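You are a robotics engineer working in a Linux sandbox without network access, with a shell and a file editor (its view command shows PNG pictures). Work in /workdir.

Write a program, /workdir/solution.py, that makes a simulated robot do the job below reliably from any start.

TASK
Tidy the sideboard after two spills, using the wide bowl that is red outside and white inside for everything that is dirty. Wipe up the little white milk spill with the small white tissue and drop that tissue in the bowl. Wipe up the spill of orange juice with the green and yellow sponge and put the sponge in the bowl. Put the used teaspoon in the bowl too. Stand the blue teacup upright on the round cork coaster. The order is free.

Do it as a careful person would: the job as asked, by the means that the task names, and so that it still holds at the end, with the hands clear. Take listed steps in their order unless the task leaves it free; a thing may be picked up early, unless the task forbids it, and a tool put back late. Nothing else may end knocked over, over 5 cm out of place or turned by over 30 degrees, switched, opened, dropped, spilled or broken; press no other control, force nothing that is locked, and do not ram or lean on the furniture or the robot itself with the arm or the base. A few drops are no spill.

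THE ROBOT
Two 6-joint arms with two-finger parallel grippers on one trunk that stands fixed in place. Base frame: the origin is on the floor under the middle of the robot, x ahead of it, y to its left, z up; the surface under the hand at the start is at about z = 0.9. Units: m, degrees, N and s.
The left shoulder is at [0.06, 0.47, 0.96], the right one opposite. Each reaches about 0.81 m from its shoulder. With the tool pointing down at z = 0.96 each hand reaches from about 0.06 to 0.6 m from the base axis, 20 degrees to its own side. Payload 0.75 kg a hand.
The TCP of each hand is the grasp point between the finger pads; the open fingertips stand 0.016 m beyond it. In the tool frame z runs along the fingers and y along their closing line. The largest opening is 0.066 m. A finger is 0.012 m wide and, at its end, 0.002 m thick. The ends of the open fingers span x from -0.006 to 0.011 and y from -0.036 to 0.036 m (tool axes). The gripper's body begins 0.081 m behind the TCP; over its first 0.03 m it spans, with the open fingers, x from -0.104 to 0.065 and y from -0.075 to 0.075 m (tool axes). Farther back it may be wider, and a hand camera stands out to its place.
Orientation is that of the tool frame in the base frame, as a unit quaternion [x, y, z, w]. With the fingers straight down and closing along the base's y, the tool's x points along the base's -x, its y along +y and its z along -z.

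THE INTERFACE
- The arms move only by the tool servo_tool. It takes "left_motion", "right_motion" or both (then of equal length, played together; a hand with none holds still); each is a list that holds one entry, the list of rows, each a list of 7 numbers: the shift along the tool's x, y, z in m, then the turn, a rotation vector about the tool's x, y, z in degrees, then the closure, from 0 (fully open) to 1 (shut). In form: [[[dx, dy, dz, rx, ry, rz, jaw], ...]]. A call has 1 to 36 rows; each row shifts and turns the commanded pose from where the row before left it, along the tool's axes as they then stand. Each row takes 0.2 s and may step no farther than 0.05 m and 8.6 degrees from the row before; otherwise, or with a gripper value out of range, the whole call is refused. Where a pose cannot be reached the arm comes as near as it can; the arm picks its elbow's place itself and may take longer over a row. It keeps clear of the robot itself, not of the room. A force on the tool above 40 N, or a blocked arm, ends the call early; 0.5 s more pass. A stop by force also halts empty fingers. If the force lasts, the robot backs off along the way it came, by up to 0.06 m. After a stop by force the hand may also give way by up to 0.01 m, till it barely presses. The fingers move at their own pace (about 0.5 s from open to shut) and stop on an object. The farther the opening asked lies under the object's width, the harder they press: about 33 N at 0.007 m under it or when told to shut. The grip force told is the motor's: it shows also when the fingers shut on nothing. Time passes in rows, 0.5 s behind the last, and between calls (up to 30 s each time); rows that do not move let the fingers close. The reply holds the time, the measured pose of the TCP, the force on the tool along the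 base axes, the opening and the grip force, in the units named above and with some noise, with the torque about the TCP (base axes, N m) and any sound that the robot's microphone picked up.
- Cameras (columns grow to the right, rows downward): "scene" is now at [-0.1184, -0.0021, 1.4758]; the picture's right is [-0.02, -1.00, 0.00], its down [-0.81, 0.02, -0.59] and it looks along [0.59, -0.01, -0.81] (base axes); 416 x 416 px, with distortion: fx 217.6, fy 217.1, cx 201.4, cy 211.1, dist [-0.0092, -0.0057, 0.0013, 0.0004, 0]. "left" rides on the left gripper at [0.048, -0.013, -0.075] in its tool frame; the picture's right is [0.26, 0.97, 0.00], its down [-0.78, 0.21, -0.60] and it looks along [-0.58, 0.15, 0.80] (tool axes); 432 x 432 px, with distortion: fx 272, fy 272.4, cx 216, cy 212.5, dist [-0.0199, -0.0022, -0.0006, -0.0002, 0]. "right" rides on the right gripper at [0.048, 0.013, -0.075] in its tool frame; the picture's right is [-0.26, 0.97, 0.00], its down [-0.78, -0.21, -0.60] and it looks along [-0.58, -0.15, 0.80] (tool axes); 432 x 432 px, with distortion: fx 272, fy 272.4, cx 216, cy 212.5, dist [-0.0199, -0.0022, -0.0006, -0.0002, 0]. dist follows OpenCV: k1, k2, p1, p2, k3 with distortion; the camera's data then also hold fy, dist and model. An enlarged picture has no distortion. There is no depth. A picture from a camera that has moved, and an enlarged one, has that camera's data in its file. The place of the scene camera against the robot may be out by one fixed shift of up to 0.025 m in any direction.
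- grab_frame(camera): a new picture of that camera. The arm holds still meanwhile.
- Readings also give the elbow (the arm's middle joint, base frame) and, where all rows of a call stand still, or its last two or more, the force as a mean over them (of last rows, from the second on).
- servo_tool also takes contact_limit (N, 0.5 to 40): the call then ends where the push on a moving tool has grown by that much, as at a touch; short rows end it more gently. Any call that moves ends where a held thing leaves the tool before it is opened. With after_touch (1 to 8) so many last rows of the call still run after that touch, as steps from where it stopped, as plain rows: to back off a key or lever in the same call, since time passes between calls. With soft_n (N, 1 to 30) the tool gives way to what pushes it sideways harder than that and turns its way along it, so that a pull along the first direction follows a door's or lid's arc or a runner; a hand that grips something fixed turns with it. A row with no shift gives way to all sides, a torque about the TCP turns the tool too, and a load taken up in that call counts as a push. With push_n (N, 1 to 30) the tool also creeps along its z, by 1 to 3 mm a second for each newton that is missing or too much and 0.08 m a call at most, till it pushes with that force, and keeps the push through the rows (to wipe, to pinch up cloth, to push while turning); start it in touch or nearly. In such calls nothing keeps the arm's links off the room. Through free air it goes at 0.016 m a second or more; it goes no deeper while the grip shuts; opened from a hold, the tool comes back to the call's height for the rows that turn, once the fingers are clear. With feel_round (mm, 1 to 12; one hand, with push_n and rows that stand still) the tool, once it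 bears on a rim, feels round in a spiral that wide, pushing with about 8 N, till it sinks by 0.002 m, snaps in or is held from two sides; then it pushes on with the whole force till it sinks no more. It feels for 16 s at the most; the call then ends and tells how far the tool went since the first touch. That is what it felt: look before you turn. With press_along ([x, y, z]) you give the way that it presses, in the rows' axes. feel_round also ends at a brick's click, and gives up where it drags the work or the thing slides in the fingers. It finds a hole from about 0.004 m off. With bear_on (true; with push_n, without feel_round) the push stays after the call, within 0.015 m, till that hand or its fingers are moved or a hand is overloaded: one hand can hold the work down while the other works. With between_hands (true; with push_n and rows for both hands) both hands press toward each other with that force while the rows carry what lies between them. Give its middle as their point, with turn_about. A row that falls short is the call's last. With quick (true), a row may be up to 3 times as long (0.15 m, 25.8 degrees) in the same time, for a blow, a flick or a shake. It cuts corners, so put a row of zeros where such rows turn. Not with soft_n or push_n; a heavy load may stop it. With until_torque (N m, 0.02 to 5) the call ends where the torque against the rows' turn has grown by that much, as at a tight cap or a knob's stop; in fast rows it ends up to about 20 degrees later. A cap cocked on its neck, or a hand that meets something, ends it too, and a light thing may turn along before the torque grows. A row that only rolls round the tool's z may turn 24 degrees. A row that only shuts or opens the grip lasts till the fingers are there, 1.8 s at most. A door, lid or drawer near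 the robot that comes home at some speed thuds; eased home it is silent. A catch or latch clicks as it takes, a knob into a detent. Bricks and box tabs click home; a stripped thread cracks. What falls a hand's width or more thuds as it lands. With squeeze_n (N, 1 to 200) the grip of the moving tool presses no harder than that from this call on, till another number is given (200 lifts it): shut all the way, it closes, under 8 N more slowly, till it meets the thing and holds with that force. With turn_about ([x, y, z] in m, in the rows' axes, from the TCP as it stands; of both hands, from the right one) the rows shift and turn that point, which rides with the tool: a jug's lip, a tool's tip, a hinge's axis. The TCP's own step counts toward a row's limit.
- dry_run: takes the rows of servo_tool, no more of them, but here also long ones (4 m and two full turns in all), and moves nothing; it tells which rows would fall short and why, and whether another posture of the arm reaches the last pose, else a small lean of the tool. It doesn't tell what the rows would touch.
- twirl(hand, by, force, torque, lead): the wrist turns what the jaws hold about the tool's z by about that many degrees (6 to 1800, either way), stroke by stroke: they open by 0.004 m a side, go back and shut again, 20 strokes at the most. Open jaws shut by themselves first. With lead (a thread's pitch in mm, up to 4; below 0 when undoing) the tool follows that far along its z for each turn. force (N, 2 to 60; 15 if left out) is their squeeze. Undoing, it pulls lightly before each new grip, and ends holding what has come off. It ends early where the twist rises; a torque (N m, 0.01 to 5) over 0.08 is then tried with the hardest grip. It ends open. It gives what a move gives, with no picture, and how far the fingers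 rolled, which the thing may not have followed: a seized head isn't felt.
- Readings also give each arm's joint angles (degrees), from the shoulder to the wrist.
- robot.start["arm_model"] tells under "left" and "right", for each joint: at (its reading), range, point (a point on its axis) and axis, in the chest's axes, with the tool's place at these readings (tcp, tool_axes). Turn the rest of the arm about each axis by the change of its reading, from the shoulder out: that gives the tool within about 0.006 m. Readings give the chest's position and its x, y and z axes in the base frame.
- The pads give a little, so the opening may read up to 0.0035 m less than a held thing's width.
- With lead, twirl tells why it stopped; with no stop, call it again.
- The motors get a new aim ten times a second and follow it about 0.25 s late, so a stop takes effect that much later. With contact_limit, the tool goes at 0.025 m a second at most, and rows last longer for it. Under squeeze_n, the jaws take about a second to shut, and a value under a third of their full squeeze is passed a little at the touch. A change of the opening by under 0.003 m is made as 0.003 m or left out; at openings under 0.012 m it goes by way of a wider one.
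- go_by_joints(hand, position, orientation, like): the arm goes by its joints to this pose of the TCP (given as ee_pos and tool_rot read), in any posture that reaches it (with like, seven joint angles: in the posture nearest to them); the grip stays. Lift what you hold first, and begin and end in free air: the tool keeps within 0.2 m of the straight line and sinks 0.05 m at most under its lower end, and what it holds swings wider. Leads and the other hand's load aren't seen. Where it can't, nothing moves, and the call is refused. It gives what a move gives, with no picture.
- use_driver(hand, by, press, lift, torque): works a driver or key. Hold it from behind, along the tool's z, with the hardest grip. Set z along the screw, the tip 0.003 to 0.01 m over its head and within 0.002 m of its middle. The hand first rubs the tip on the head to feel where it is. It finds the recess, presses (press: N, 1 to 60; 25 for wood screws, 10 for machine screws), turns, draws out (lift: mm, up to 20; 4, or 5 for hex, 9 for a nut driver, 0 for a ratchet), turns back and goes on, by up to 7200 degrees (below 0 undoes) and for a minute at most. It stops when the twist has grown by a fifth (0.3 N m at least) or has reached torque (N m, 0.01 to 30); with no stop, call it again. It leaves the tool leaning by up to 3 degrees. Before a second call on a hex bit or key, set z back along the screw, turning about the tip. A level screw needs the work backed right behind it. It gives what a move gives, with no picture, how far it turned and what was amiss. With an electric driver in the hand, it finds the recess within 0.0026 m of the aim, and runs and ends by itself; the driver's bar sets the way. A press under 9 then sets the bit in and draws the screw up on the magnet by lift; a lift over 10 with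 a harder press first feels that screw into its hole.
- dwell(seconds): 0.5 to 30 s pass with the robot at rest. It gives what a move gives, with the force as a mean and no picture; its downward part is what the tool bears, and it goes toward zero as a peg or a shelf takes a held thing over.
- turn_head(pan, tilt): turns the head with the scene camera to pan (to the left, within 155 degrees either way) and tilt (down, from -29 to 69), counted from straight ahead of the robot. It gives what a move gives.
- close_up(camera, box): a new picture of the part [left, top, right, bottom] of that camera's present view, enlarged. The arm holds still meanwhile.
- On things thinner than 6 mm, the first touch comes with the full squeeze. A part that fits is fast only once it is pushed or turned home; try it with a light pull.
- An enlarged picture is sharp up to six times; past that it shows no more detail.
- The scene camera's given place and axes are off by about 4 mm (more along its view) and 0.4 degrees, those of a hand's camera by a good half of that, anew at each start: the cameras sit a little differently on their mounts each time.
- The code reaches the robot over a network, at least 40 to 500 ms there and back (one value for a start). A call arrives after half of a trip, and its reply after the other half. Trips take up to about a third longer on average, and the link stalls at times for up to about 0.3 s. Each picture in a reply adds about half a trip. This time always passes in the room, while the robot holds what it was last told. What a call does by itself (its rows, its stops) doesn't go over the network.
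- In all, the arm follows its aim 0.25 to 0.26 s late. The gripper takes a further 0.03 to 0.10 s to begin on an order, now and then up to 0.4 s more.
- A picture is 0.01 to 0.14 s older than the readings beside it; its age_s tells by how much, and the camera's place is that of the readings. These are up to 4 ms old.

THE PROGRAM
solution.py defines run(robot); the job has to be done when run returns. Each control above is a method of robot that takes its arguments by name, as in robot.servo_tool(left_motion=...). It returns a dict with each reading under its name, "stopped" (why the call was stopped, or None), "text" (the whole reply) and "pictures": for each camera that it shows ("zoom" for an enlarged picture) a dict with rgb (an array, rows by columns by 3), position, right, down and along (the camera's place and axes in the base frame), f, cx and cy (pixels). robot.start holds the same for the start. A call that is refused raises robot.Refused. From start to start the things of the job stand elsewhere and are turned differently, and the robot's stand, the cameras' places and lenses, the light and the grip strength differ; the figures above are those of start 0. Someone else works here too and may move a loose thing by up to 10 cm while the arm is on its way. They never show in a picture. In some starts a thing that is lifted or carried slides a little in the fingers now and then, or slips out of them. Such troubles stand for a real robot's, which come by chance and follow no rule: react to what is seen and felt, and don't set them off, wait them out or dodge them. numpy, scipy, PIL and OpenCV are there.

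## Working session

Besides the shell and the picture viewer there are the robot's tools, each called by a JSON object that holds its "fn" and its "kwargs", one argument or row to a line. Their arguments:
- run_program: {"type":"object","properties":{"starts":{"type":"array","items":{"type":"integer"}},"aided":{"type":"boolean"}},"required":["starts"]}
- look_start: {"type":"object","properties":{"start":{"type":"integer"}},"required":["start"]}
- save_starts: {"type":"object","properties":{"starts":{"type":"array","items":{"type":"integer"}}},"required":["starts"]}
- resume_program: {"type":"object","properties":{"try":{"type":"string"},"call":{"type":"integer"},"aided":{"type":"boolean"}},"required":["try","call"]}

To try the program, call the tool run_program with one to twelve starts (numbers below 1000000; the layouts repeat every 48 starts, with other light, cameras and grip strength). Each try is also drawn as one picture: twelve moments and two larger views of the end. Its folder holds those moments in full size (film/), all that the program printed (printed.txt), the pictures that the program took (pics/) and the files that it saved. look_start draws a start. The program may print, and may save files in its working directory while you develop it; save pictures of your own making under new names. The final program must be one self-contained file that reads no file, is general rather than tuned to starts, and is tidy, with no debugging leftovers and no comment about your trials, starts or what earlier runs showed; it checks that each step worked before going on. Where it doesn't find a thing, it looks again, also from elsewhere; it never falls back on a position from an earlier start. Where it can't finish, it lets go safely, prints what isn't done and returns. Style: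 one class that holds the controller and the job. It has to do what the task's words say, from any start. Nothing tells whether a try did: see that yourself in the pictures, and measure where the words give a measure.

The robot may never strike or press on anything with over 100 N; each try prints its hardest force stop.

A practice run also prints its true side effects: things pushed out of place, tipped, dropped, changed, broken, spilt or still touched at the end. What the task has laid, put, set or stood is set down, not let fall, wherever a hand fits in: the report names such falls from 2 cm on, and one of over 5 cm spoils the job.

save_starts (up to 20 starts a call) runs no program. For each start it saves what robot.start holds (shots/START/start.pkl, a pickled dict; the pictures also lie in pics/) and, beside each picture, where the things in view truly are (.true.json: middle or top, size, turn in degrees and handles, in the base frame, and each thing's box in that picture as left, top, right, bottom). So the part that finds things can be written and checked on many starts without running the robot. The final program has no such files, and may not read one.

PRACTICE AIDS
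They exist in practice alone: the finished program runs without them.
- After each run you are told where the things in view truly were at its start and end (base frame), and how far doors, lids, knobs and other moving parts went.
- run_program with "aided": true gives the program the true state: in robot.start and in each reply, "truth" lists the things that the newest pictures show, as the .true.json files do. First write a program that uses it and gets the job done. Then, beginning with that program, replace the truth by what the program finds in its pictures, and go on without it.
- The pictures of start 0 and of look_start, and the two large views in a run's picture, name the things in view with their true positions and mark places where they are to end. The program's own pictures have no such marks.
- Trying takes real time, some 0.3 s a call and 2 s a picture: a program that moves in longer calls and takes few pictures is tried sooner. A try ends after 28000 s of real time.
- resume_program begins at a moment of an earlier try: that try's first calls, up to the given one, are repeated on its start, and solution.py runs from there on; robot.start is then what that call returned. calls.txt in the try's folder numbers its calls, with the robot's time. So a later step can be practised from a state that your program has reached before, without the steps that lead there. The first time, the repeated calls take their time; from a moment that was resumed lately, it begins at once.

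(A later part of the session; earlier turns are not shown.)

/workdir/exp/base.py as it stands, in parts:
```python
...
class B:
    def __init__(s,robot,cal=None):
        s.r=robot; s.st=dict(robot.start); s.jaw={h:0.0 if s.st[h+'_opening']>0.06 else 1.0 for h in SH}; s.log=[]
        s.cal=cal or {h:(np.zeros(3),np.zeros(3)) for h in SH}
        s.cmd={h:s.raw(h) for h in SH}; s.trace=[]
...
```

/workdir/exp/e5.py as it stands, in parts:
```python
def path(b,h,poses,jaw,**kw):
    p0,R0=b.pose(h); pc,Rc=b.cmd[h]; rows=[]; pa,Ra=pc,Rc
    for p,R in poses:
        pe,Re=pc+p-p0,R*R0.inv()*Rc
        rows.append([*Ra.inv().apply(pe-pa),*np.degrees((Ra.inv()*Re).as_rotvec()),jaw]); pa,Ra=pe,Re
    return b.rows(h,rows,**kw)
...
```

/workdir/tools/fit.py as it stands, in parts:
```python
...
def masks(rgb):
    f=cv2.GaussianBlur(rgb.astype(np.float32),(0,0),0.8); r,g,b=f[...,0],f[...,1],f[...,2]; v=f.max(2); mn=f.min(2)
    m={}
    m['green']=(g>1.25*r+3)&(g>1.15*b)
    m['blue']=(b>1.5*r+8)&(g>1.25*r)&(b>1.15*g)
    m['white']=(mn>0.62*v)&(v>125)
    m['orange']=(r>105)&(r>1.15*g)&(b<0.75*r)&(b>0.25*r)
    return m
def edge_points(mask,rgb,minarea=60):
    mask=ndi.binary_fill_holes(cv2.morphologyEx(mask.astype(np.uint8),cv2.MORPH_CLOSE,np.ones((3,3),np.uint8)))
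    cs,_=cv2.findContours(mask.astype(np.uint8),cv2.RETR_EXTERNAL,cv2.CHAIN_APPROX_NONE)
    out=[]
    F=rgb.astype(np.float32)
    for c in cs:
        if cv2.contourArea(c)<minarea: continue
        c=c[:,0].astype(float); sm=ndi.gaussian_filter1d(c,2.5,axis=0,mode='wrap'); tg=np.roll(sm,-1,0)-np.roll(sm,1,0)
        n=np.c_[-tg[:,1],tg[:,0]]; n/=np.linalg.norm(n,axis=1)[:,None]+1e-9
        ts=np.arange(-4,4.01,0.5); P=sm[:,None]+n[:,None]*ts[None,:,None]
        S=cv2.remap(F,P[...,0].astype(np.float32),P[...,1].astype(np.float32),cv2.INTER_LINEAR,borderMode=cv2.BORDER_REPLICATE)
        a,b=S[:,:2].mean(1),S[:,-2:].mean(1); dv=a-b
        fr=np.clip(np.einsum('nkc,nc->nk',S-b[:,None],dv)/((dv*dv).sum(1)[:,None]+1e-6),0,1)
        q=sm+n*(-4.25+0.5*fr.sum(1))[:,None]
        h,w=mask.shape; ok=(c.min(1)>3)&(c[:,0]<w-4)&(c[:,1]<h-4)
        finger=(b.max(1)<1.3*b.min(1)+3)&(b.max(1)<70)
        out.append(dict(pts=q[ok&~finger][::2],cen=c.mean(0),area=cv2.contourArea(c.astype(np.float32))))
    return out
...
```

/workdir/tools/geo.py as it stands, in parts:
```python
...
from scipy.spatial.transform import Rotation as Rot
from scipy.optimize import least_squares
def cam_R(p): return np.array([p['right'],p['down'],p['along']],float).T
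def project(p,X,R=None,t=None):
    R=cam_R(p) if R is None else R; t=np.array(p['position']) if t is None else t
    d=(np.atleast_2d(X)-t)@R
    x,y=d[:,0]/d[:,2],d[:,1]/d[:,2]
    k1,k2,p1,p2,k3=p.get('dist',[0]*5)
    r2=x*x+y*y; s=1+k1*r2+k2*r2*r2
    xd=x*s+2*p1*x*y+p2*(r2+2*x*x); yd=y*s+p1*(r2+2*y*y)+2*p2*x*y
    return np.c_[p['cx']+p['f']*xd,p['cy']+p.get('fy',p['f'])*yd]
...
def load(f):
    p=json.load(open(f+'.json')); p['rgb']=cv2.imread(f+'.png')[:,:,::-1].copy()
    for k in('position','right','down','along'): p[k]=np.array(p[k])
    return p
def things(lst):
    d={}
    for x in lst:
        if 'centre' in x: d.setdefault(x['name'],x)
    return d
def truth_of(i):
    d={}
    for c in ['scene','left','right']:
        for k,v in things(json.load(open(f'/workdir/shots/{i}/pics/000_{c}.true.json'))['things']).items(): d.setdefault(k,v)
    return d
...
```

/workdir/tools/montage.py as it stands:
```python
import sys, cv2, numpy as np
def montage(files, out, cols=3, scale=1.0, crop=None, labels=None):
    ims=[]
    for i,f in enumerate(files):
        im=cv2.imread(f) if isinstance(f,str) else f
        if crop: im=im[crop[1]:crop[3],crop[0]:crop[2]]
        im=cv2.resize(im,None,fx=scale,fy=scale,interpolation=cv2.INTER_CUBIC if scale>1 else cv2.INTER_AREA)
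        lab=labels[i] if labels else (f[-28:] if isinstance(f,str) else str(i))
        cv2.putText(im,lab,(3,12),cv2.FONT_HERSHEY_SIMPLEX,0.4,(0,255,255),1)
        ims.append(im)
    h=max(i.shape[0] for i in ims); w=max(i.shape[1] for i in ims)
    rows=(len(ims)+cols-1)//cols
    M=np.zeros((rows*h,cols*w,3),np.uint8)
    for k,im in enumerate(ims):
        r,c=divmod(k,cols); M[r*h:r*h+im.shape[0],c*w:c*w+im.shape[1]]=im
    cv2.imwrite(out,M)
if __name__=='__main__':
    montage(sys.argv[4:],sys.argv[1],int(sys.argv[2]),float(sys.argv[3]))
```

```bash
mkdir -p /workdir/src; cd /workdir; cat > src/a_head.py <<'EOF'
"""Tidies the sideboard after two spills.

The head camera finds the things, the hand cameras calibrate each arm against them, and every
grasp, stroke and path is chosen by its reach and clearance in a model of the sideboard.

A pose is [x, y, z, heading, lean, roll] of the true TCP. With no lean or roll the fingers point
down and the hand camera looks along the heading. Lean tips the fingers forward, roll to the left.
"""
from itertools import product
from types import SimpleNamespace

import cv2
import numpy as np
from scipy import ndimage
from scipy.spatial.transform import Rotation

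TABLE = 0.9
TABLE_DEPTH = 0.5
UP = np.array([0.0, 0.0, 1.0])
DEG = np.pi / 180

SHOULDER = {"left": np.array([0.06, 0.47, 0.96]), "right": np.array([0.06, -0.47, 0.96])}
UPPER_ARM, FOREARM, HAND, FINGERTIP, SPAN = 0.306, 0.3, 0.2, 0.016, 0.066
DOWN = Rotation.from_quat([0, 1, 0, 0])
# Balls (x, y, z, radius) in the tool frame that cover one shut finger and the rest of the hand.
FINGER_BALLS = np.array([[0.002, 0.001, 0.009, 0.007], [0.002, 0.004, -0.004, 0.01],
                         [0, 0.008, -0.02, 0.013], [0, 0.013, -0.04, 0.017], [0, 0.017, -0.062, 0.02]])
HAND_BALLS = np.array([[0, -0.052, -0.103, 0.03], [0, 0.052, -0.103, 0.03], [0, 0, -0.11, 0.038],
                       [0.051, 0, -0.08, 0.03], [-0.078, 0, -0.107, 0.034],
                       [0, 0, -0.155, 0.045], [0, 0, -0.2, 0.045]])

# Level outlines that can be fitted: colour, height, half length, half width, corner radius.
SHAPES = {"bowl": ("white", 0.985, 0.0925, 0.0925, 0.0925),
          "cup": ("pale", 0.962, 0.04, 0.04, 0.04),
          "coaster": ("orange", 0.905, 0.05, 0.05, 0.05),
          "sponge": ("green", 0.93, 0.046, 0.031, 0.008)}
# The top-down chart of the sideboard: its first cell, cell size and number of cells in x and y.
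CHART_ORIGIN, CELL, CHART_SIZE = np.array([0.12, -0.9]), 0.0015, (520, 1300)


class SideboardJob:
    """The controller of both arms and the job that they do."""

EOF
cat > src/c_vision.py <<'EOF'
    # ------------------------------------------------------------------ pictures

    def view_of(self, picture, camera):
        """A picture without distortion and colour cast, with its camera and what the arms hide."""
        lens = np.array([[picture["f"], 0, picture["cx"]],
                         [0, picture.get("fy", picture["f"]), picture["cy"]], [0, 0, 1]])
        rgb = picture["rgb"]
        if "dist" in picture:
            rgb = cv2.undistort(rgb, lens, np.array(picture["dist"], float))
        rgb = rgb.astype(np.float32)
        smooth = cv2.GaussianBlur(rgb, (0, 0), 1.5)
        high, low = smooth.max(2), smooth.min(2)
        whites = smooth[(high > 150) & (high < 250) & (low > 0.62 * high)]
        if len(whites) > 2000:
            white = np.median(whites / whites.mean(1, keepdims=True), 0)
            self.balance[camera] = (np.array([1.04, 1.01, 0.95]) / white).astype(np.float32)
        view = SimpleNamespace(
            camera=camera, lens=lens, rgb=rgb * self.balance.get(camera, 1),
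            place=np.array(picture["position"], float),
            axes=np.array([picture["right"], picture["down"], picture["along"]], float).T)
        view.pivot, view.basis = view.place, np.eye(6)
        if camera != "scene":
            view.pivot, turn = self.reading(camera)
            view.basis = self.error_basis(camera, view.pivot, turn)
        view.hidden = self.hidden_by_arms(view)
        view.masks = self.colour_masks(view)
        return view

    def hidden_by_arms(self, view):
        hidden = np.zeros(view.rgb.shape[:2], np.uint8)
        place, axes = self.camera_pose(view)
        for side in SHOULDER:
            centres, radii = self.balls(side, self.pose(side), self.state[side + "_opening"])
            margin = 0.003 if side == view.camera else 0.015
            for centre, radius in zip(centres[0], radii + margin):
                if (centre - place) @ axes[:, 2] > 1.2 * radius:
                    sight = (centre - place) / np.linalg.norm(centre - place)
                    across = np.cross(sight, axes[:, 1])
                    across /= np.linalg.norm(across)
                    ring = self.circle([0, 0], 1.1 * radius, 0)[:, :2] @ [across, np.cross(sight, across)]
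                    ring = centre + ring
                    if ((ring - place) @ axes[:, 2]).min() > 0.003:
                        cv2.fillConvexPoly(hidden, self.project(view, ring).astype(np.int32), 1)
        return hidden > 0

    @staticmethod
    def colour_masks(view):
        smooth = cv2.GaussianBlur(view.rgb, (0, 0), 0.8)
        red, green, blue = cv2.split(smooth)
        high, low = smooth.max(2), smooth.min(2)
        return {"white": (low > 0.65 * high) & (high > 125),
                "pale": (low > 0.65 * high) & (high > 90),
                "green": (green > 1.25 * red + 3) & (green > 1.15 * blue),
                "yellow": (red > 80) & (green > 0.8 * red) & (green < 1.1 * red) & (blue < 0.6 * green),
                "orange": (red > 105) & (red > 1.15 * green) & (blue < 0.75 * red) & (blue > 0.25 * red),
                "blue": (blue > 1.5 * red + 12) & (green > 1.3 * red) & (blue > 1.25 * green),
                "purple": (blue > 1.6 * green + 4) & (red > 0.95 * green),
                "brown": red > 1.35 * blue + 2}

    def camera_pose(self, view, error=None):
        """Where the camera truly was: its given pose, turned about the pivot and shifted."""
        if error is None:
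            error = view.basis @ self.errors[view.camera]
        turn = Rotation.from_rotvec(error[:3]).as_matrix()
        return view.pivot + turn @ (view.place - view.pivot) + error[3:], turn @ view.axes

    def project(self, view, points):
        place, axes = self.camera_pose(view)
        pixels = (np.atleast_2d(points) - place) @ axes @ view.lens.T
        return pixels[:, :2] / np.maximum(pixels[:, 2:], 1e-3)

    def ground(self, view, pixels, height, error=None):
        """Where the rays through these pixels meet the level at that height."""
        place, axes = self.camera_pose(view, error)
        rays = np.c_[pixels, np.ones(len(pixels))] @ np.linalg.inv(view.lens).T @ axes.T
        return place[:2] + rays[:, :2] * (height - place[2]) / np.minimum(rays[:, 2:], -1e-3)

    def chart(self, view, image, height):
        """The image as seen from straight above, rows along x and columns along y."""
        place, axes = self.camera_pose(view)
        cells = np.array([[0, CELL, CHART_ORIGIN[0] - place[0]],
                          [CELL, 0, CHART_ORIGIN[1] - place[1]], [0, 0, height - place[2]]])
        warp = view.lens @ axes.T @ cells
        chart = cv2.warpPerspective(image.astype(np.float32), warp, CHART_SIZE[::-1],
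                                    flags=cv2.INTER_LINEAR | cv2.WARP_INVERSE_MAP)
        rows, columns = np.ogrid[:CHART_SIZE[0], :CHART_SIZE[1]]
        chart[warp[2, 0] * columns + warp[2, 1] * rows + warp[2, 2] < 0.02] = 0
        return chart

    @staticmethod
    def sample(chart, points):
        cells = (np.asarray(points)[..., :2] - CHART_ORIGIN) / CELL
        return ndimage.map_coordinates(chart, np.moveaxis(cells, -1, 0), order=1, mode="nearest")

    @staticmethod
    def places(mask):
        return CHART_ORIGIN + CELL * np.argwhere(mask)

    @staticmethod
    def circle(centre, radius, height):
        angles = np.linspace(0, 2 * np.pi, 24, endpoint=False)
        return np.c_[centre[0] + radius * np.cos(angles), centre[1] + radius * np.sin(angles),
                     np.full(24, height)]

    def silhouette(self, view, name, grow):
        """The pixels that a known thing, grown by that much, covers."""
        covered = np.zeros(view.rgb.shape[:2], np.uint8)
        if name in self.things:
            _, top, length, width, corner = SHAPES[name]
            x, y, yaw = self.things[name]
            ring = self.circle([0, 0], corner + grow, 0)[:, :2]
            ring += np.sign(ring) * [length - corner, width - corner]
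            ring = ring @ [self.toward(yaw)[:2], self.toward(yaw + np.pi / 2)[:2]]
            foot = {"bowl": 0.45, "cup": 0.75}.get(name, 1)
            points = np.r_[np.c_[ring + [x, y], np.full(24, top)],
                           np.c_[foot * ring + [x, y], np.full(24, TABLE)]]
            place, axes = self.camera_pose(view)
            points = points[(points - place) @ axes[:, 2] > 0.02]
            if len(points):
                cv2.fillConvexPoly(covered, cv2.convexHull(self.project(view, points).astype(np.int32)), 1)
        return covered > 0

    # ------------------------------------------------------------------ things with a known outline

    @staticmethod
    def outlines(view, mask):
        """For each blob: its edge to a fraction of a pixel, points just inside, and its contour."""
        mask = cv2.morphologyEx(mask.astype(np.uint8), cv2.MORPH_OPEN, np.ones((3, 3), np.uint8))
        for contour in cv2.findContours(mask, cv2.RETR_EXTERNAL, cv2.CHAIN_APPROX_NONE)[0]:
            if cv2.contourArea(contour) < 150:
                continue
            edge = ndimage.gaussian_filter1d(contour[:, 0].astype(float), 2.5, axis=0, mode="wrap")
            along = np.roll(edge, -1, 0) - np.roll(edge, 1, 0)
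            out = np.c_[-along[:, 1], along[:, 0]] / (np.linalg.norm(along, axis=1)[:, None] + 1e-9)
            across = edge[:, None] + out[:, None] * np.arange(-4, 4.1, 0.5)[:, None]
            colours = cv2.remap(view.rgb, across.astype(np.float32), None, cv2.INTER_LINEAR,
                                borderMode=cv2.BORDER_REPLICATE)
            outer = colours[:, -2:].mean(1)
            contrast = colours[:, :2].mean(1) - outer
            inside = np.einsum("nkc,nc->nk", colours - outer[:, None], contrast)
            inside = np.clip(inside / ((contrast ** 2).sum(1)[:, None] + 1e-6), 0, 1)
            edge = edge + out * (0.5 * inside.sum(1) - 4.25)[:, None]
            columns, rows = contour[:, 0].T
            seen = ((np.minimum(rows, columns) > 4) & (rows < mask.shape[0] - 5)
                    & (columns < mask.shape[1] - 5) & (np.linalg.norm(contrast, axis=1) > 15))
            seen &= ~(view.hidden[rows, columns] & (np.ptp(outer, axis=1) < 0.25 * outer.max(1)))
            chosen = np.flatnonzero(seen)[::1 + seen.sum() // 100]
            if len(chosen) > 15:
                yield edge[chosen], (edge - 2 * out)[chosen], contour

    @staticmethod
    def beyond(name, spots, points):
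        """How far each point lies outside the thing's outline, for each spot (x, y, yaw) of it."""
        _, _, length, width, corner = SHAPES[name]
        spots = np.asarray(spots)[..., None, :]
        dx, dy = points[:, 0] - spots[..., 0], points[:, 1] - spots[..., 1]
        cos, sin = np.cos(spots[..., 2]), np.sin(spots[..., 2])
        u = np.abs(dx * cos + dy * sin) - (length - corner)
        v = np.abs(dy * cos - dx * sin) - (width - corner)
        return np.hypot(np.maximum(u, 0), np.maximum(v, 0)) + np.minimum(np.maximum(u, v), 0) - corner

    def fit_outline(self, name, edge, inner):
        """The spot where the outline fits most edge points, and which points those are."""
        _, _, length, width, _ = SHAPES[name]
        low, high = edge.min(0) - width / 2, edge.max(0) + width / 2
        yaws = np.arange(0, np.pi, 10 * DEG) if length > width else [0.0]
        spots = np.stack(np.meshgrid(np.arange(low[0], high[0], 0.006), np.arange(low[1], high[1], 0.006),
                                     yaws), -1).reshape(-1, 3)
        for tolerance, finer in ((0.008, 0.002), (0.005, 0.0007), (0.004, 0)):
            gaps = self.beyond(name, spots, edge)
            votes = np.maximum(1 - np.abs(gaps) / tolerance, 0) * (self.beyond(name, spots, inner) < gaps)
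            best = votes.sum(1).argmax()
            spot = spots[best]
            spots = spot + finer * np.array(list(product(range(-3, 4), repeat=3))) * [1, 1, 20 * (length > width)]
        return spot, votes[best] > 0

    def sight(self, view, name):
        """The best match of the bowl, cup, coaster or sponge in a view, or None."""
        colour, height, length, _, _ = SHAPES[name]
        best = None
        for pixels, inner, contour in self.outlines(view, view.masks[colour]):
            edge = self.ground(view, pixels, height)
            near = (edge[:, 0] > self.front - 0.08) & (edge[:, 0] < self.back) & (np.abs(edge[:, 1]) < 0.9)
            if near.sum() < 15 or not length < np.ptp(edge[near], axis=0).max() < 5 * length:
                continue
            pixels, edge = pixels[near], edge[near]
            spot, fits = self.fit_outline(name, edge, self.ground(view, inner[near], height))
            around = np.arctan2(*(edge[fits] - spot[:2]).T) % (2 * np.pi)
            cover = len(set((around / (15 * DEG)).astype(int))) / 24
            if (best is None or cover > best.cover) and self.looks_like(view, name, spot, cover, contour):
                best = SimpleNamespace(name=name, view=view, spot=spot, pixels=pixels[fits], cover=cover)
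        return best

    def looks_like(self, view, name, spot, cover, contour):
        if name == "coaster":
            blob = cv2.drawContours(np.zeros(view.hidden.shape, np.uint8), [contour], 0, 1, -1)
            core = cv2.erode(blob, np.ones((7, 7), np.uint8)) > 0
            grey = view.rgb[..., 1]
            speckle = np.abs(cv2.GaussianBlur(grey, (0, 0), 0.7) - cv2.medianBlur(grey, 5))[core]
            return cover > 0.25 and core.sum() > 30 and (cover > 0.8 or speckle.mean() > 0.012 * grey[core].mean())
        if name == "cup":
            blue = self.chart(view, view.masks["blue"], SHAPES[name][1])
            ring = np.max([self.sample(blue, self.circle(spot, r, 0)) for r in (0.042, 0.045, 0.049)], 0)
            return cover > 0.55 and ring.mean() > 0.2
        return cover > (0.3 if name == "bowl" else 0.55)

    # ------------------------------------------------------------------ calibration

    def calibrate(self, sightings):
        """Fits the errors of the head camera and the arms so that all these outlines agree.

        Each sighting has a mark: those with the same mark show the same thing at the same spot.
        """
        views = list({id(s.view): s.view for s in sightings}.values())
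        marks = {s.mark: s.spot for s in reversed(sightings)}
        spread = {"scene": np.repeat([0.5 * DEG, 0.012], 3), "left": ARM_SPREAD, "right": ARM_SPREAD}
        start = dict(self.errors, **{str(id(v)): np.zeros(6) for v in views if v.camera != "scene"}, **marks)
        spread.update({key: VIEW_SPREAD for key in start if key.isdigit()})
        ends = np.cumsum([len(v) for v in start.values()])
        slot = {key: np.arange(end - len(start[key]), end) for key, end in zip(start, ends)}
        values = np.concatenate(list(start.values()))
        prior = np.concatenate([spread.get(key, np.full(3, np.inf)) for key in start]) ** -2.0
        for scale in (0.01, 0.005, 0.002, 0.001, 0.001, 0.001):
            matrix, gradient = np.diag(prior + 1.0), prior * values
            for s in sightings:
                chain = np.zeros((9, len(values)))
                chain[:6, slot[s.view.camera]] = s.view.basis
                if s.view.camera != "scene":
                    chain[:6, slot[str(id(s.view))]] = np.eye(6)
                chain[6:, slot[s.mark]] = np.eye(3)
                gaps = np.array([self.beyond(s.name, v[6:], self.ground(s.view, s.pixels, SHAPES[s.name][1], v[:6]))
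                                 for v in chain @ values + np.r_[np.zeros((1, 9)), 1e-5 * np.eye(9)]])
                slopes = ((gaps[1:] - gaps[0]) / 1e-5).T @ chain
                weights = 10 * s.cover / len(s.pixels) / (scale ** 2 + gaps[0] ** 2)
                matrix += slopes.T @ (weights[:, None] * slopes)
                gradient += slopes.T @ (weights * gaps[0])
            values = values - np.linalg.solve(matrix, gradient)
        self.errors = {camera: values[slot[camera]] for camera in self.errors}
        return values, slot
EOF
cat > src/b_arm.py <<'EOF'
    # ------------------------------------------------------------------ geometry of the arms

    @staticmethod
    def toward(heading):
        return np.array([np.cos(heading), np.sin(heading), 0.0])

    @staticmethod
    def wrap(angle):
        return (angle + np.pi) % (2 * np.pi) - np.pi

    @staticmethod
    def bearing(side, points):
        """The direction from the shoulder to each point."""
        offset = np.asarray(points)[..., :2] - SHOULDER[side][:2]
        return np.arctan2(offset[..., 1], offset[..., 0])

    @staticmethod
    def frame(poses):
        """The tool's rotation at each pose."""
        poses = np.asarray(poses, float)
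        return (Rotation.from_rotvec(poses[..., 3:4] * UP) * DOWN
                * Rotation.from_rotvec(poses[..., [5, 4, 3]] * [-1, -1, 0]))

    @staticmethod
    def pose_of(position, turn):
        plumb = turn.inv().apply(-UP)
        axis = np.cross(plumb, UP)
        tilt = axis * np.arctan2(np.linalg.norm(axis), plumb[2]) / (np.linalg.norm(axis) + 1e-12)
        forward = (turn * Rotation.from_rotvec(-tilt)).apply([-1, 0, 0])
        return np.r_[position, np.arctan2(forward[1], forward[0]), -tilt[1], -tilt[0]]

    @staticmethod
    def linkage(side, position, turn):
        """The elbow, the wrist and the six joint axes that bring the tool there."""
        fingers = turn.apply(UP)
        wrist = position - HAND * fingers
        span = wrist - SHOULDER[side]
        distance = np.linalg.norm(span, axis=-1, keepdims=True)
        hinge = np.cross(UP, span)
        hinge /= np.linalg.norm(hinge, axis=-1, keepdims=True)
        along = np.minimum((UPPER_ARM ** 2 - FOREARM ** 2 + distance ** 2) / (2 * distance), UPPER_ARM)
        rise = np.sqrt(UPPER_ARM ** 2 - along ** 2)
        elbow = SHOULDER[side] + (along * span + rise * np.cross(span, hinge)) / distance
        forearm = (wrist - elbow) / np.linalg.norm(wrist - elbow, axis=-1, keepdims=True)
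        bend = np.cross(forearm, fingers)
        bend /= np.linalg.norm(bend, axis=-1, keepdims=True) + 1e-9
        return elbow, wrist, (UP, hinge, hinge, forearm, bend, fingers)

    def error_basis(self, side, position, turn):
        """How the tool turns and shifts with an offset of each joint, and with a fixed error."""
        elbow, wrist, axes = self.linkage(side, position, turn)
        pivots = (SHOULDER[side], SHOULDER[side], elbow, wrist, wrist, wrist)
        return np.c_[np.array([np.r_[a, np.cross(a, position - p)] for a, p in zip(axes, pivots)]).T, np.eye(6)]

    def reading(self, side):
        return np.array(self.state[side + "_ee_pos"]), Rotation.from_quat(self.state[side + "_tool_rot"])

    def pose(self, side):
        """Where the tool truly is."""
        position, turn = self.reading(side)
        error = self.error_basis(side, position, turn) @ self.errors[side]
        return self.pose_of(position + error[3:], Rotation.from_rotvec(error[:3]) * turn)

    def balls(self, side, poses, opening):
        """Centres and radii of balls that cover the fingers, the hand and the arm at each pose."""
        poses = np.atleast_2d(poses)
        turn = self.frame(poses)
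        finger = FINGER_BALLS + [0, opening / 2, 0, 0]
        tool = np.r_[finger, finger * [1, -1, 1, 1], HAND_BALLS]
        elbow, wrist, _ = self.linkage(side, poses[:, :3], turn)
        share = np.linspace(0.15, 1, 6)[:, None]
        centres = np.concatenate([poses[:, None, :3] + np.einsum("nij,kj->nki", turn.as_matrix(), tool[:, :3]),
                                  wrist[:, None] + share * (elbow - wrist)[:, None],
                                  elbow[:, None] + share * (SHOULDER[side] - elbow)[:, None]], 1)
        return centres, np.r_[tool[:, 3], np.full(12, 0.04)]

EOF
cat > exp/t1.py <<'EOF'
import sys,glob,time; sys.path.insert(0,'/workdir/tools')
from geo import *
from montage import montage
np.set_printoptions(suppress=True,precision=1,linewidth=200)
src=''.join(open('/workdir/src/'+f).read() for f in('a_head.py','b_arm.py','c_vision.py')); exec(src)
def new():
    j=SideboardJob(); j.balance={}; j.errors={'scene':np.zeros(6),'left':np.zeros(12),'right':np.zeros(12)}; j.things={}; j.front,j.back=0.2,0.76; return j
def mosaic(ps):
    p=dict(ps[0]); out=np.zeros((416,1248,3),np.uint8)
    for q in ps:
        M=np.float32([[1,0,p['cx']-q['cx']],[0,1,p['cy']-q['cy']]]); cv2.warpAffine(q['rgb'],M,(1248,416),out,cv2.INTER_LINEAR,cv2.BORDER_TRANSPARENT)
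    p['rgb']=out; return p
if __name__=='__main__':
    out={}; ims=[]
    for d in sorted(glob.glob('runs/011_*'))+sorted(glob.glob('runs/005_*')):
        L=pickle.load(open(d+'/log.pkl','rb')); j=new(); S=[]; t=time.time(); txt=[]
        T=truth_of(int(d.split('start')[1]))
        if '011' in d: E=[(dict(mosaic([l['pic'] for l in L[1:4]]),cam='zoom'),L[1]['state'])]+[(l['pic'],l['state']) for l in L[4:]]
        else: E=[(l['pic'],l['state']) for l in L[1:4]+[l for l in L if l['pic']['cam'] in('left','right')]]
        for p,st in E:
            j.state=st; v=j.view_of(p,'scene' if p['cam']=='zoom' else p['cam']); im=np.clip(v.rgb,0,255).astype(np.uint8)[:,:,::-1].copy(); im[v.hidden]=im[v.hidden]//2+np.uint8([40,0,40]); tt=''
            for n,tn in(('bowl','noodle bowl'),('cup','teacup'),('coaster','coaster'),('sponge','sponge')):
                s=j.sight(v,n)
                if s:
                    e=np.linalg.norm(s.spot[:2]-T[tn]['centre'][:2]); tt+=n[:2]+'%d'%(s.cover*10)+('!' if e>0.05 else '')
                    for x in s.pixels: cv2.circle(im,tuple(np.round(x).astype(int)),1,(0,255,255) if e<0.05 else(0,0,255),-1)
                    s.mark=n
                    if e<0.05: S.append(s)
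            txt.append(tt); v.masks=v.hidden=v.rgb=None
            if d.endswith('start0') and '011' in d or d.endswith('start32'): ims.append(im[:,:432] if im.shape[1]<500 else im[:,400:832])
        print(d,'%.1fs'%(time.time()-t),' '.join(txt[:12]),'BAD' if '!' in ''.join(txt) else ''); out[d]=S
    pickle.dump(out,open('exp/sight.pkl','wb')); montage(ims,'view/a.png',6,0.6)
EOF
python exp/t1.py
```

```text
runs/011_start0 1.0s bo10cu7co7sp7 bo5co5sp10 bo4co7sp7 co2 co5sp7 co7 co4 bo6co10 co9 
runs/011_start21 1.0s bo6cu6co5 bo4co7sp7 bo4co10sp5 co7 co7sp6 co8  bo4co6  
runs/011_start22 1.0s bo5cu7co5sp7 bo5co7sp6 bo3co10 co9 bo5co7sp10 co5  bo3co7  
runs/011_start25 1.0s bo6cu8co10sp7 sp10 bo3co7sp6  co9sp6 co4 bo3co10 bo6co7 bo6co9 
runs/011_start29 1.0s bo5cu9co4sp5 bo5co6sp9 bo6co9 co6 bo5co5sp8 co9 cu7 bo3co7  
runs/011_start32 1.0s bo6cu6co7sp8 bo5co5sp8 bo5co10sp10 co3sp7 co10sp9 co10 co6 bo3co7 bo3co6 
runs/011_start38 0.9s bo5cu7co8 bo5co7sp10 bo6co4 co7 bo5co4sp10 co10  bo5co10  
runs/011_start4 0.9s bo5cu6co7 co5sp7 bo5co9 co8 bo5co6sp8 co10 cu6 bo4co7 bo3co6 
runs/011_start5 1.0s bo7co10sp5 bo5co10sp7 bo4co7 co6 bo3co5sp6 co5  bo3co6 bo3co6 
runs/011_start6 1.0s bo6cu6co7sp5 sp10 bo4co10 co5 co7sp10 co7 cu9co5 bo4co5 bo4co5 
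runs/005_start0 2.7s bo4sp7 bo10co7sp5 bo4cu7 co7sp8 co4sp6 bo4co6sp6 co5 co8 co7 bo3co7 co6 co8 
runs/005_start3 2.6s bo5co6sp5 bo10co10 bo3cu5 co10 sp5 bo3co9 co10 co10 co8 bo3co10 co10 bo3co10 BAD
runs/005_start9 2.9s bo5co4sp5 bo10co10 cu6 bo3co8sp7 bo3sp6 bo5co7sp5 bo3co7 co9 bo3co3 bo4co9 co8 co8 
```

View /workdir/view/a.png

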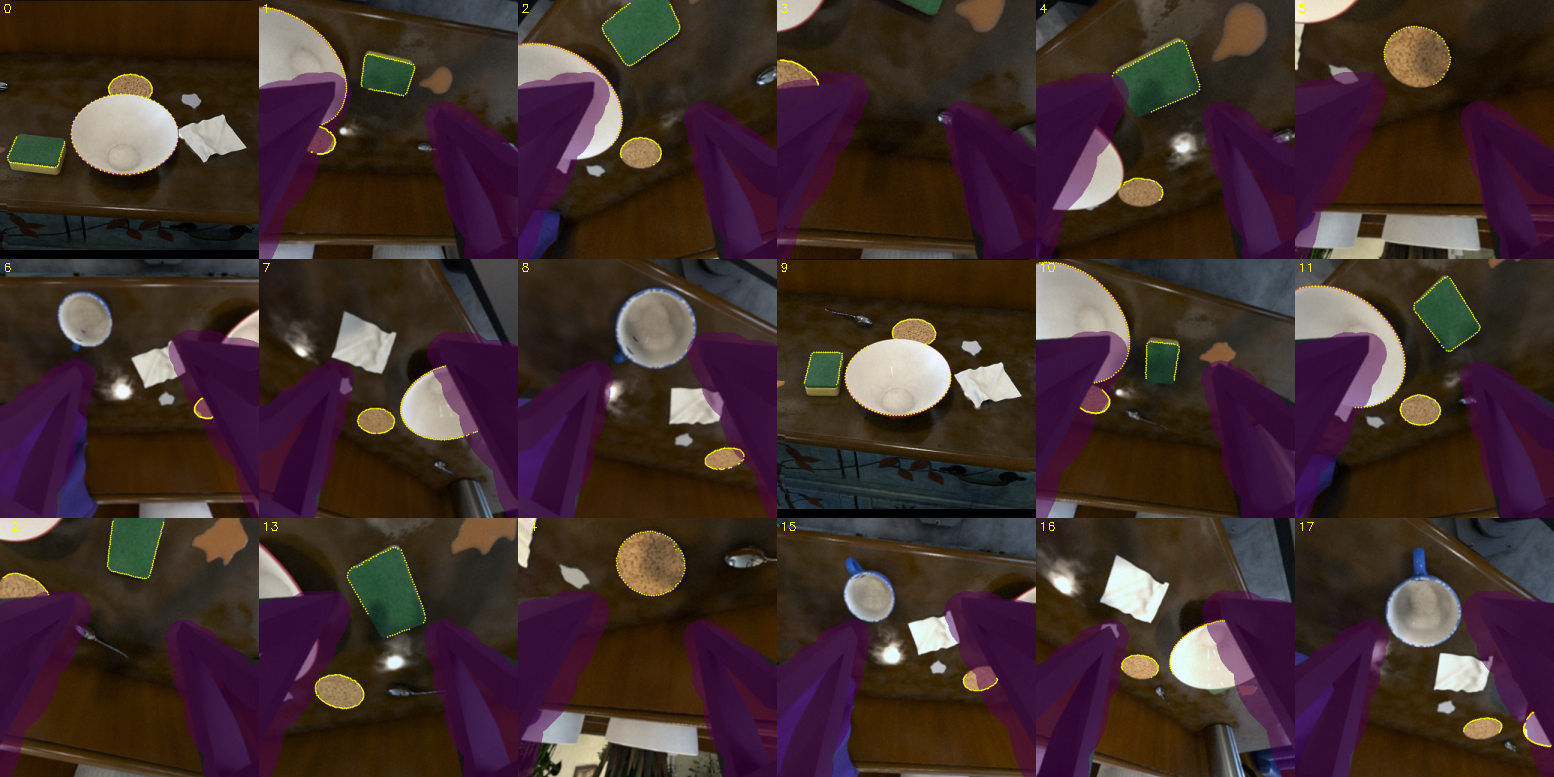

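```bash
cd /workdir; python - <<'EOF'
s=open('src/c_vision.py').read()
a=s.index("        for tolerance, finer in"); b=s.index("    def sight(self")
s=s[:a]+'''        gaps = self.beyond(name, spots, edge)
        facing = self.beyond(name, spots, inner) < gaps
        best = (np.maximum(1 - (gaps / 0.009) ** 2, 0) * facing).sum(1).argmax()
        fits = facing[best] & (np.abs(gaps[best]) < 0.012)

        def misfit(guess):
            return np.r_[self.beyond(name, guess[:3], edge[fits]) - guess[3], guess[3] * 0.5]

        guess = least_squares(misfit, np.r_[spots[best], 0], loss="cauchy", f_scale=0.002, max_nfev=20,
                              bounds=([-9, -9, -9, -0.005], [9, 9, 9, 0.005])).x
        return guess[:3], fits & (np.abs(self.beyond(name, guess[:3], edge) - guess[3]) < 0.004)

'''+s[b:]
open('src/c_vision.py','w').write(s)
s=open('src/a_head.py').read().replace("from scipy.spatial","from scipy.optimize import least_squares\nfrom scipy.spatial"); open('src/a_head.py','w').write(s)
EOF
python exp/t1.py; python - <<'EOF'
import sys; sys.path.insert(0,'/workdir/exp')
from t1 import *
ims=[]
for d in sorted(glob.glob('runs/011_*')):
    L=pickle.load(open(d+'/log.pkl','rb')); j=new()
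    for l in (L[3],L[9],L[11]):
        j.state=l['state']; v=j.view_of(l['pic'],'scene' if l['pic']['cam']=='zoom' else 'right')
        c=truth_of(int(d.split('start')[1]))['teacup']['centre']; u,w=j.project(v,c)[0].astype(int); r=90
        im=np.clip(v.rgb,0,255).astype(np.uint8)[:,:,::-1].copy(); m=im.copy(); m[v.masks['pale']]=(0,200,200); m[v.masks['blue']]=(255,0,255)
        pad=lambda a: np.pad(a,((200,200),(200,200),(0,0)))[w+200-r:w+200+r,u+200-r:u+200+r]
        ims.append(np.r_[pad(im),pad(m)])
montage(ims,'view/a.png',10,0.85)
EOF
```

```text
runs/011_start0 1.1s bo10cu10co7sp10 bo5co5sp10 bo5co10sp7 co2 bo4co10sp10 co10 co4 bo6co10 co10 
runs/011_start21 1.1s bo10cu10co5sp10 bo4co7sp10 bo5co10sp5 co10 co10sp10 co10  bo5co7  
runs/011_start22 1.1s bo9cu9co5sp10 bo7co7sp6 bo4co10 co9 bo5co7sp10 co5  bo3co7  
runs/011_start25 1.2s bo10cu10co10sp10 bo3sp10 bo3co7sp6  co8sp10 co5 bo3co10 bo7co7 bo8co9 
runs/011_start29 1.1s bo10cu8co4sp10 bo5co7sp9 bo6co10 co6 bo7co6sp10 co9 cu10 bo4co7  
runs/011_start32 1.2s bo10cu10co7sp10 bo5co6sp10 bo5co10sp10 co3sp7 co10sp10 co10 co8 bo6co10 bo3co10 
runs/011_start38 1.1s bo10cu7co10sp10 bo5co9sp10 bo6co4 co8 bo5co6sp10 co9 cu9 bo5co10  
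runs/011_start4 1.0s bo10cu10co7sp10 co7sp7 bo5co10 co8 bo5co7sp10 co10  bo5co7 co7 
runs/011_start5 1.1s bo9co10sp10 bo7co10sp10 bo5co7 co9 bo3co5sp10 co6  bo4co10 bo3co10 
runs/011_start6 1.1s bo10cu10co7sp10 sp10 bo4co10 co5 co7sp10 co7 cu10co9 bo7co10 bo4co10 
runs/005_start0 3.1s bo4sp10 bo10co7sp7 bo4cu10 co10sp8 co5sp6 bo5cu5!co8sp6 bo3co9 co9 co10 bo3co9 co10 co9 BAD
runs/005_start3 3.1s bo5co6sp10 bo10co10 bo3cu10 co10sp7 sp5 bo3co9 co10 co10 co8 bo3cu5co10 co10 bo3co10 BAD
runs/005_start9 3.4s bo5co4sp10 bo10co10 cu10 co10sp7 sp6 bo7cu7co8 bo4co10 co9 bo3co3 bo4co10 co9 co7 
```

View /workdir/view/a.png

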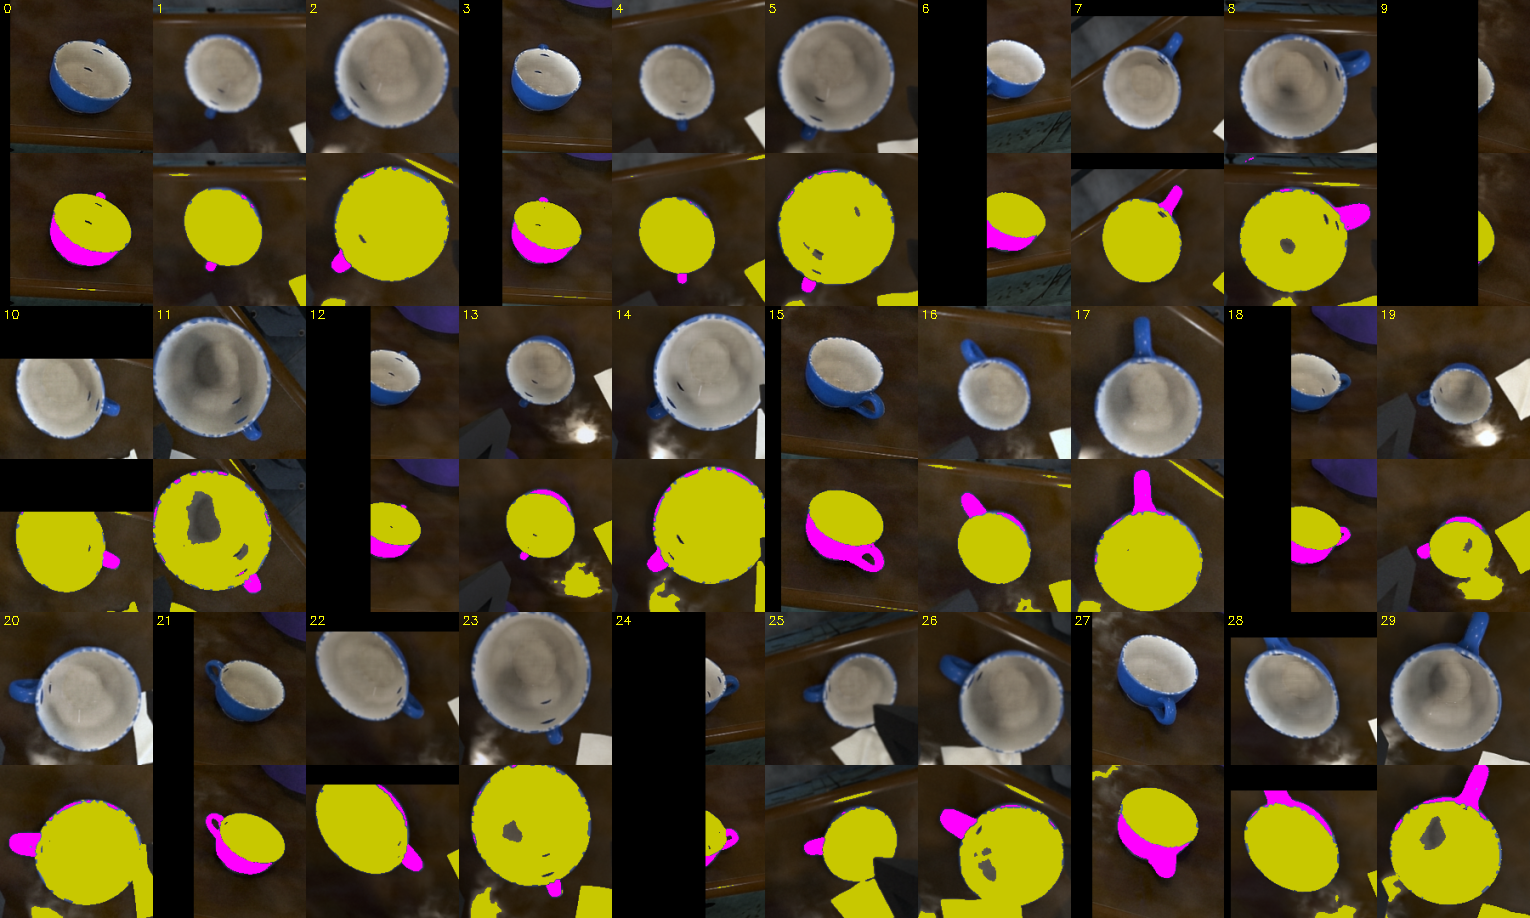

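```bash
cd /workdir; python - <<'EOF'
s=open('src/c_vision.py').read()
s=s.replace('''            if near.sum() < 15 or not length < np.ptp(edge[near], axis=0).max() < 5 * length:
''','''            if name == "cup":
                near &= ndimage.map_coordinates(view.masks["near blue"], pixels.T[::-1], order=0)
            if near.sum() < 15 or not length < np.ptp(edge[near], axis=0).max() < 0.5:
''')
s=s.replace('''                "purple"''','''                "near blue": cv2.dilate(np.uint8((blue > 1.12 * red + 4) & (blue > 45)), np.ones((9, 9))) > 0,
                "purple"''')
s=s.replace('''            blue = self.chart(view, view.masks["blue"], SHAPES[name][1])
            ring = np.max([self.sample(blue, self.circle(spot, r, 0)) for r in (0.042, 0.045, 0.049)], 0)
            return cover > 0.55 and ring.mean() > 0.2
''','''            blue = self.places(self.chart(view, view.masks["blue"], SHAPES[name][1]) > 0.5)
            return cover > 0.55 and (np.linalg.norm(blue - spot[:2], axis=1) < 0.08).sum() > 8
''').replace("[::1 + seen.sum() // 100]","[::1 + seen.sum() // 120]")
open('src/c_vision.py','w').write(s)
EOF
python exp/t1.py; cat > exp/t2.py <<'EOF'
import sys; sys.path.insert(0,'/workdir/exp')
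import t1; from t1 import *
D=pickle.load(open('exp/sight.pkl','rb'))
def trial(qs,cs,vs):
    t1.ARM_SPREAD=np.r_[np.array(qs)*DEG,np.repeat([cs[0]*DEG,cs[1]/1000],3)]; t1.VIEW_SPREAD=np.repeat([vs[0]*DEG,vs[1]/1000],3)
    res=[]; lm=[]; TH=[]
    for d,S in D.items():
        j=new(); vals,slot=j.calibrate(S); T=truth_of(int(d.split('start')[1]))
        e=np.array([vals[slot[n]][:2]-T[tn]['centre'][:2] for n,tn in(('bowl','noodle bowl'),('coaster','coaster'),('sponge','sponge'))]); lm.append(np.r_[e.mean(0),(e-e.mean(0)).std()])
        TH+=[j.errors['left'],j.errors['right']]
        for k in slot:
            if k.isdigit(): res.append(vals[slot[k]])
    res=np.array(res); print(qs,cs,'view rms rot',np.degrees(res[:,:3].std(0)).round(2).tolist(),'mm',res[:,3:].std(0)*1000,'landmark',np.sqrt((np.array(lm)**2).mean(0))*1000,'mean',np.array(lm).mean(0)*1000)
    TH=np.array(TH); print('    theta rms',np.degrees(np.sqrt((TH[:,:9]**2).mean(0))),np.sqrt((TH[:,9:]**2).mean(0))*1000,'mean',np.degrees(TH[:,:9].mean(0)),TH[:,9:].mean(0)*1000)
trial([.01]*6,(2.5,7),(1,4)); trial([1,1,1,2.5,2.5,2.5],(.01,.1),(1,4)); trial([1,1,1,2.5,2.5,2.5],(2.5,7),(1,4)); trial([2,2,2,2.5,2.5,2.5],(.3,2),(1,4))
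EOF
python exp/t2.py
```

```text
runs/011_start0 1.0s bo10cu10co7sp10 bo5co5sp10 bo5co10sp7 co2 bo4co10sp10 co10 cu10co4 bo6co10 cu10co10 
runs/011_start21 1.0s bo10cu10co5sp10 bo4co7sp10 bo5co10sp5 co10 co10sp10 co10 cu10 bo5co7 cu10 
runs/011_start22 1.0s bo9cu8co5sp10 bo7co7sp6 bo4co10 co9 bo5co7sp10 co5 cu10 bo3co7 cu10 
runs/011_start25 1.0s bo10cu10co10sp10 bo3sp10 bo3co7sp6  co8sp10 co5 bo3cu7co10 bo7co7 bo8cu10co9 
runs/011_start29 1.0s bo10cu8co4sp10 bo5co7sp9 bo6co10 co6 bo7co6sp10 co10 cu10 bo4co7 cu9 
runs/011_start32 1.1s bo10cu10co7sp10 bo5co6sp10 bo5co10sp10 co3sp7 co10sp10 co10 cu10co8 bo6co10 bo3cu10co10 
runs/011_start38 1.0s bo10cu9co10sp10 bo5co9sp10 bo6co4 co8 bo6co6sp10 co9 cu7 bo5cu7co10 cu9 
runs/011_start4 1.0s bo10cu9co7sp10 co7sp7 bo5co10 co8 bo5co7sp10 co10 cu8 bo5co7 cu10co7 
runs/011_start5 1.0s bo10cu7co10sp10 bo7co10sp10 bo5co7 co9 bo3co5sp10 co6 cu7 bo4cu10co10 bo3cu8co10 
runs/011_start6 1.0s bo10cu10co7sp10 sp10 bo4co10 co5 co7sp10 co7 cu10co9 bo7co10 bo4cu10co10 
runs/005_start0 2.7s bo4sp10 bo10co7sp7 bo4cu10 co10sp8 co5sp6 bo5cu6!co8sp6 bo3co9 co9 co10 bo3co9 co10 co9 BAD
runs/005_start3 2.7s bo5co6sp10 bo10co10 bo3cu10 co10sp7 sp5 bo3co9 co10 co10 co8 bo3cu5co10 co10 bo3co10 BAD
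runs/005_start9 2.7s bo5co4sp10 bo10co10 cu10 co10sp7 sp6 bo7cu6co8 bo4co10 co9 bo3co3 bo5co10 co9 co7 
[0.01, 0.01, 0.01, 0.01, 0.01, 0.01] (2.5, 7) view rms rot [0.26, 0.3, 0.28] mm [1.6 1.6 1.7] landmark [7.  6.1 1.9] mean [-6.3 -5.2  1.9]
    theta rms [0.  0.  0.  0.  0.  0.  1.9 1.6 1.7] [3.1 4.2 8.7] mean [-0.   0.   0.   0.  -0.  -0.   0.9 -0.   0.1] [-2.2 -0.2 -7. ]
[1, 1, 1, 2.5, 2.5, 2.5] (0.01, 0.1) view rms rot [0.23, 0.22, 0.16] mm [1.5 1.9 2. ] landmark [5.2 4.1 1.8] mean [-3.9 -1.1  1.8]
    theta rms [0.5 0.6 0.8 2.1 1.7 1.8 0.  0.  0. ] [0. 0. 0.] mean [-0.   0.5  0.5  0.6 -0.8  0.   0.  -0.   0. ] [-0. -0. -0.]
[1, 1, 1, 2.5, 2.5, 2.5] (2.5, 7) view rms rot [0.2, 0.2, 0.17] mm [1.4 1.5 1.7] landmark [8.8 5.7 1.8] mean [-7.4 -3.9  1.8]
    theta rms [0.4 0.3 0.4 1.4 0.8 1.2 1.1 1.1 0.8] [2.5 1.9 6.2] mean [-0.1  0.2  0.2  0.5 -0.3  0.   0.5 -0.3 -0.1] [-2.  -0.5 -5.5]
[2, 2, 2, 2.5, 2.5, 2.5] (0.3, 2) view rms rot [0.23, 0.21, 0.16] mm [1.5 1.8 1.8] landmark [6.4 3.6 1.9] mean [-5.3 -1.2  1.8]
    theta rms [0.7 0.6 1.2 2.2 1.8 1.8 0.1 0.  0. ] [0.3 0.3 0.7] mean [ 0.   0.3  0.8  0.6 -0.9  0.1  0.  -0.  -0. ] [-0.2 -0.1 -0.6]
```

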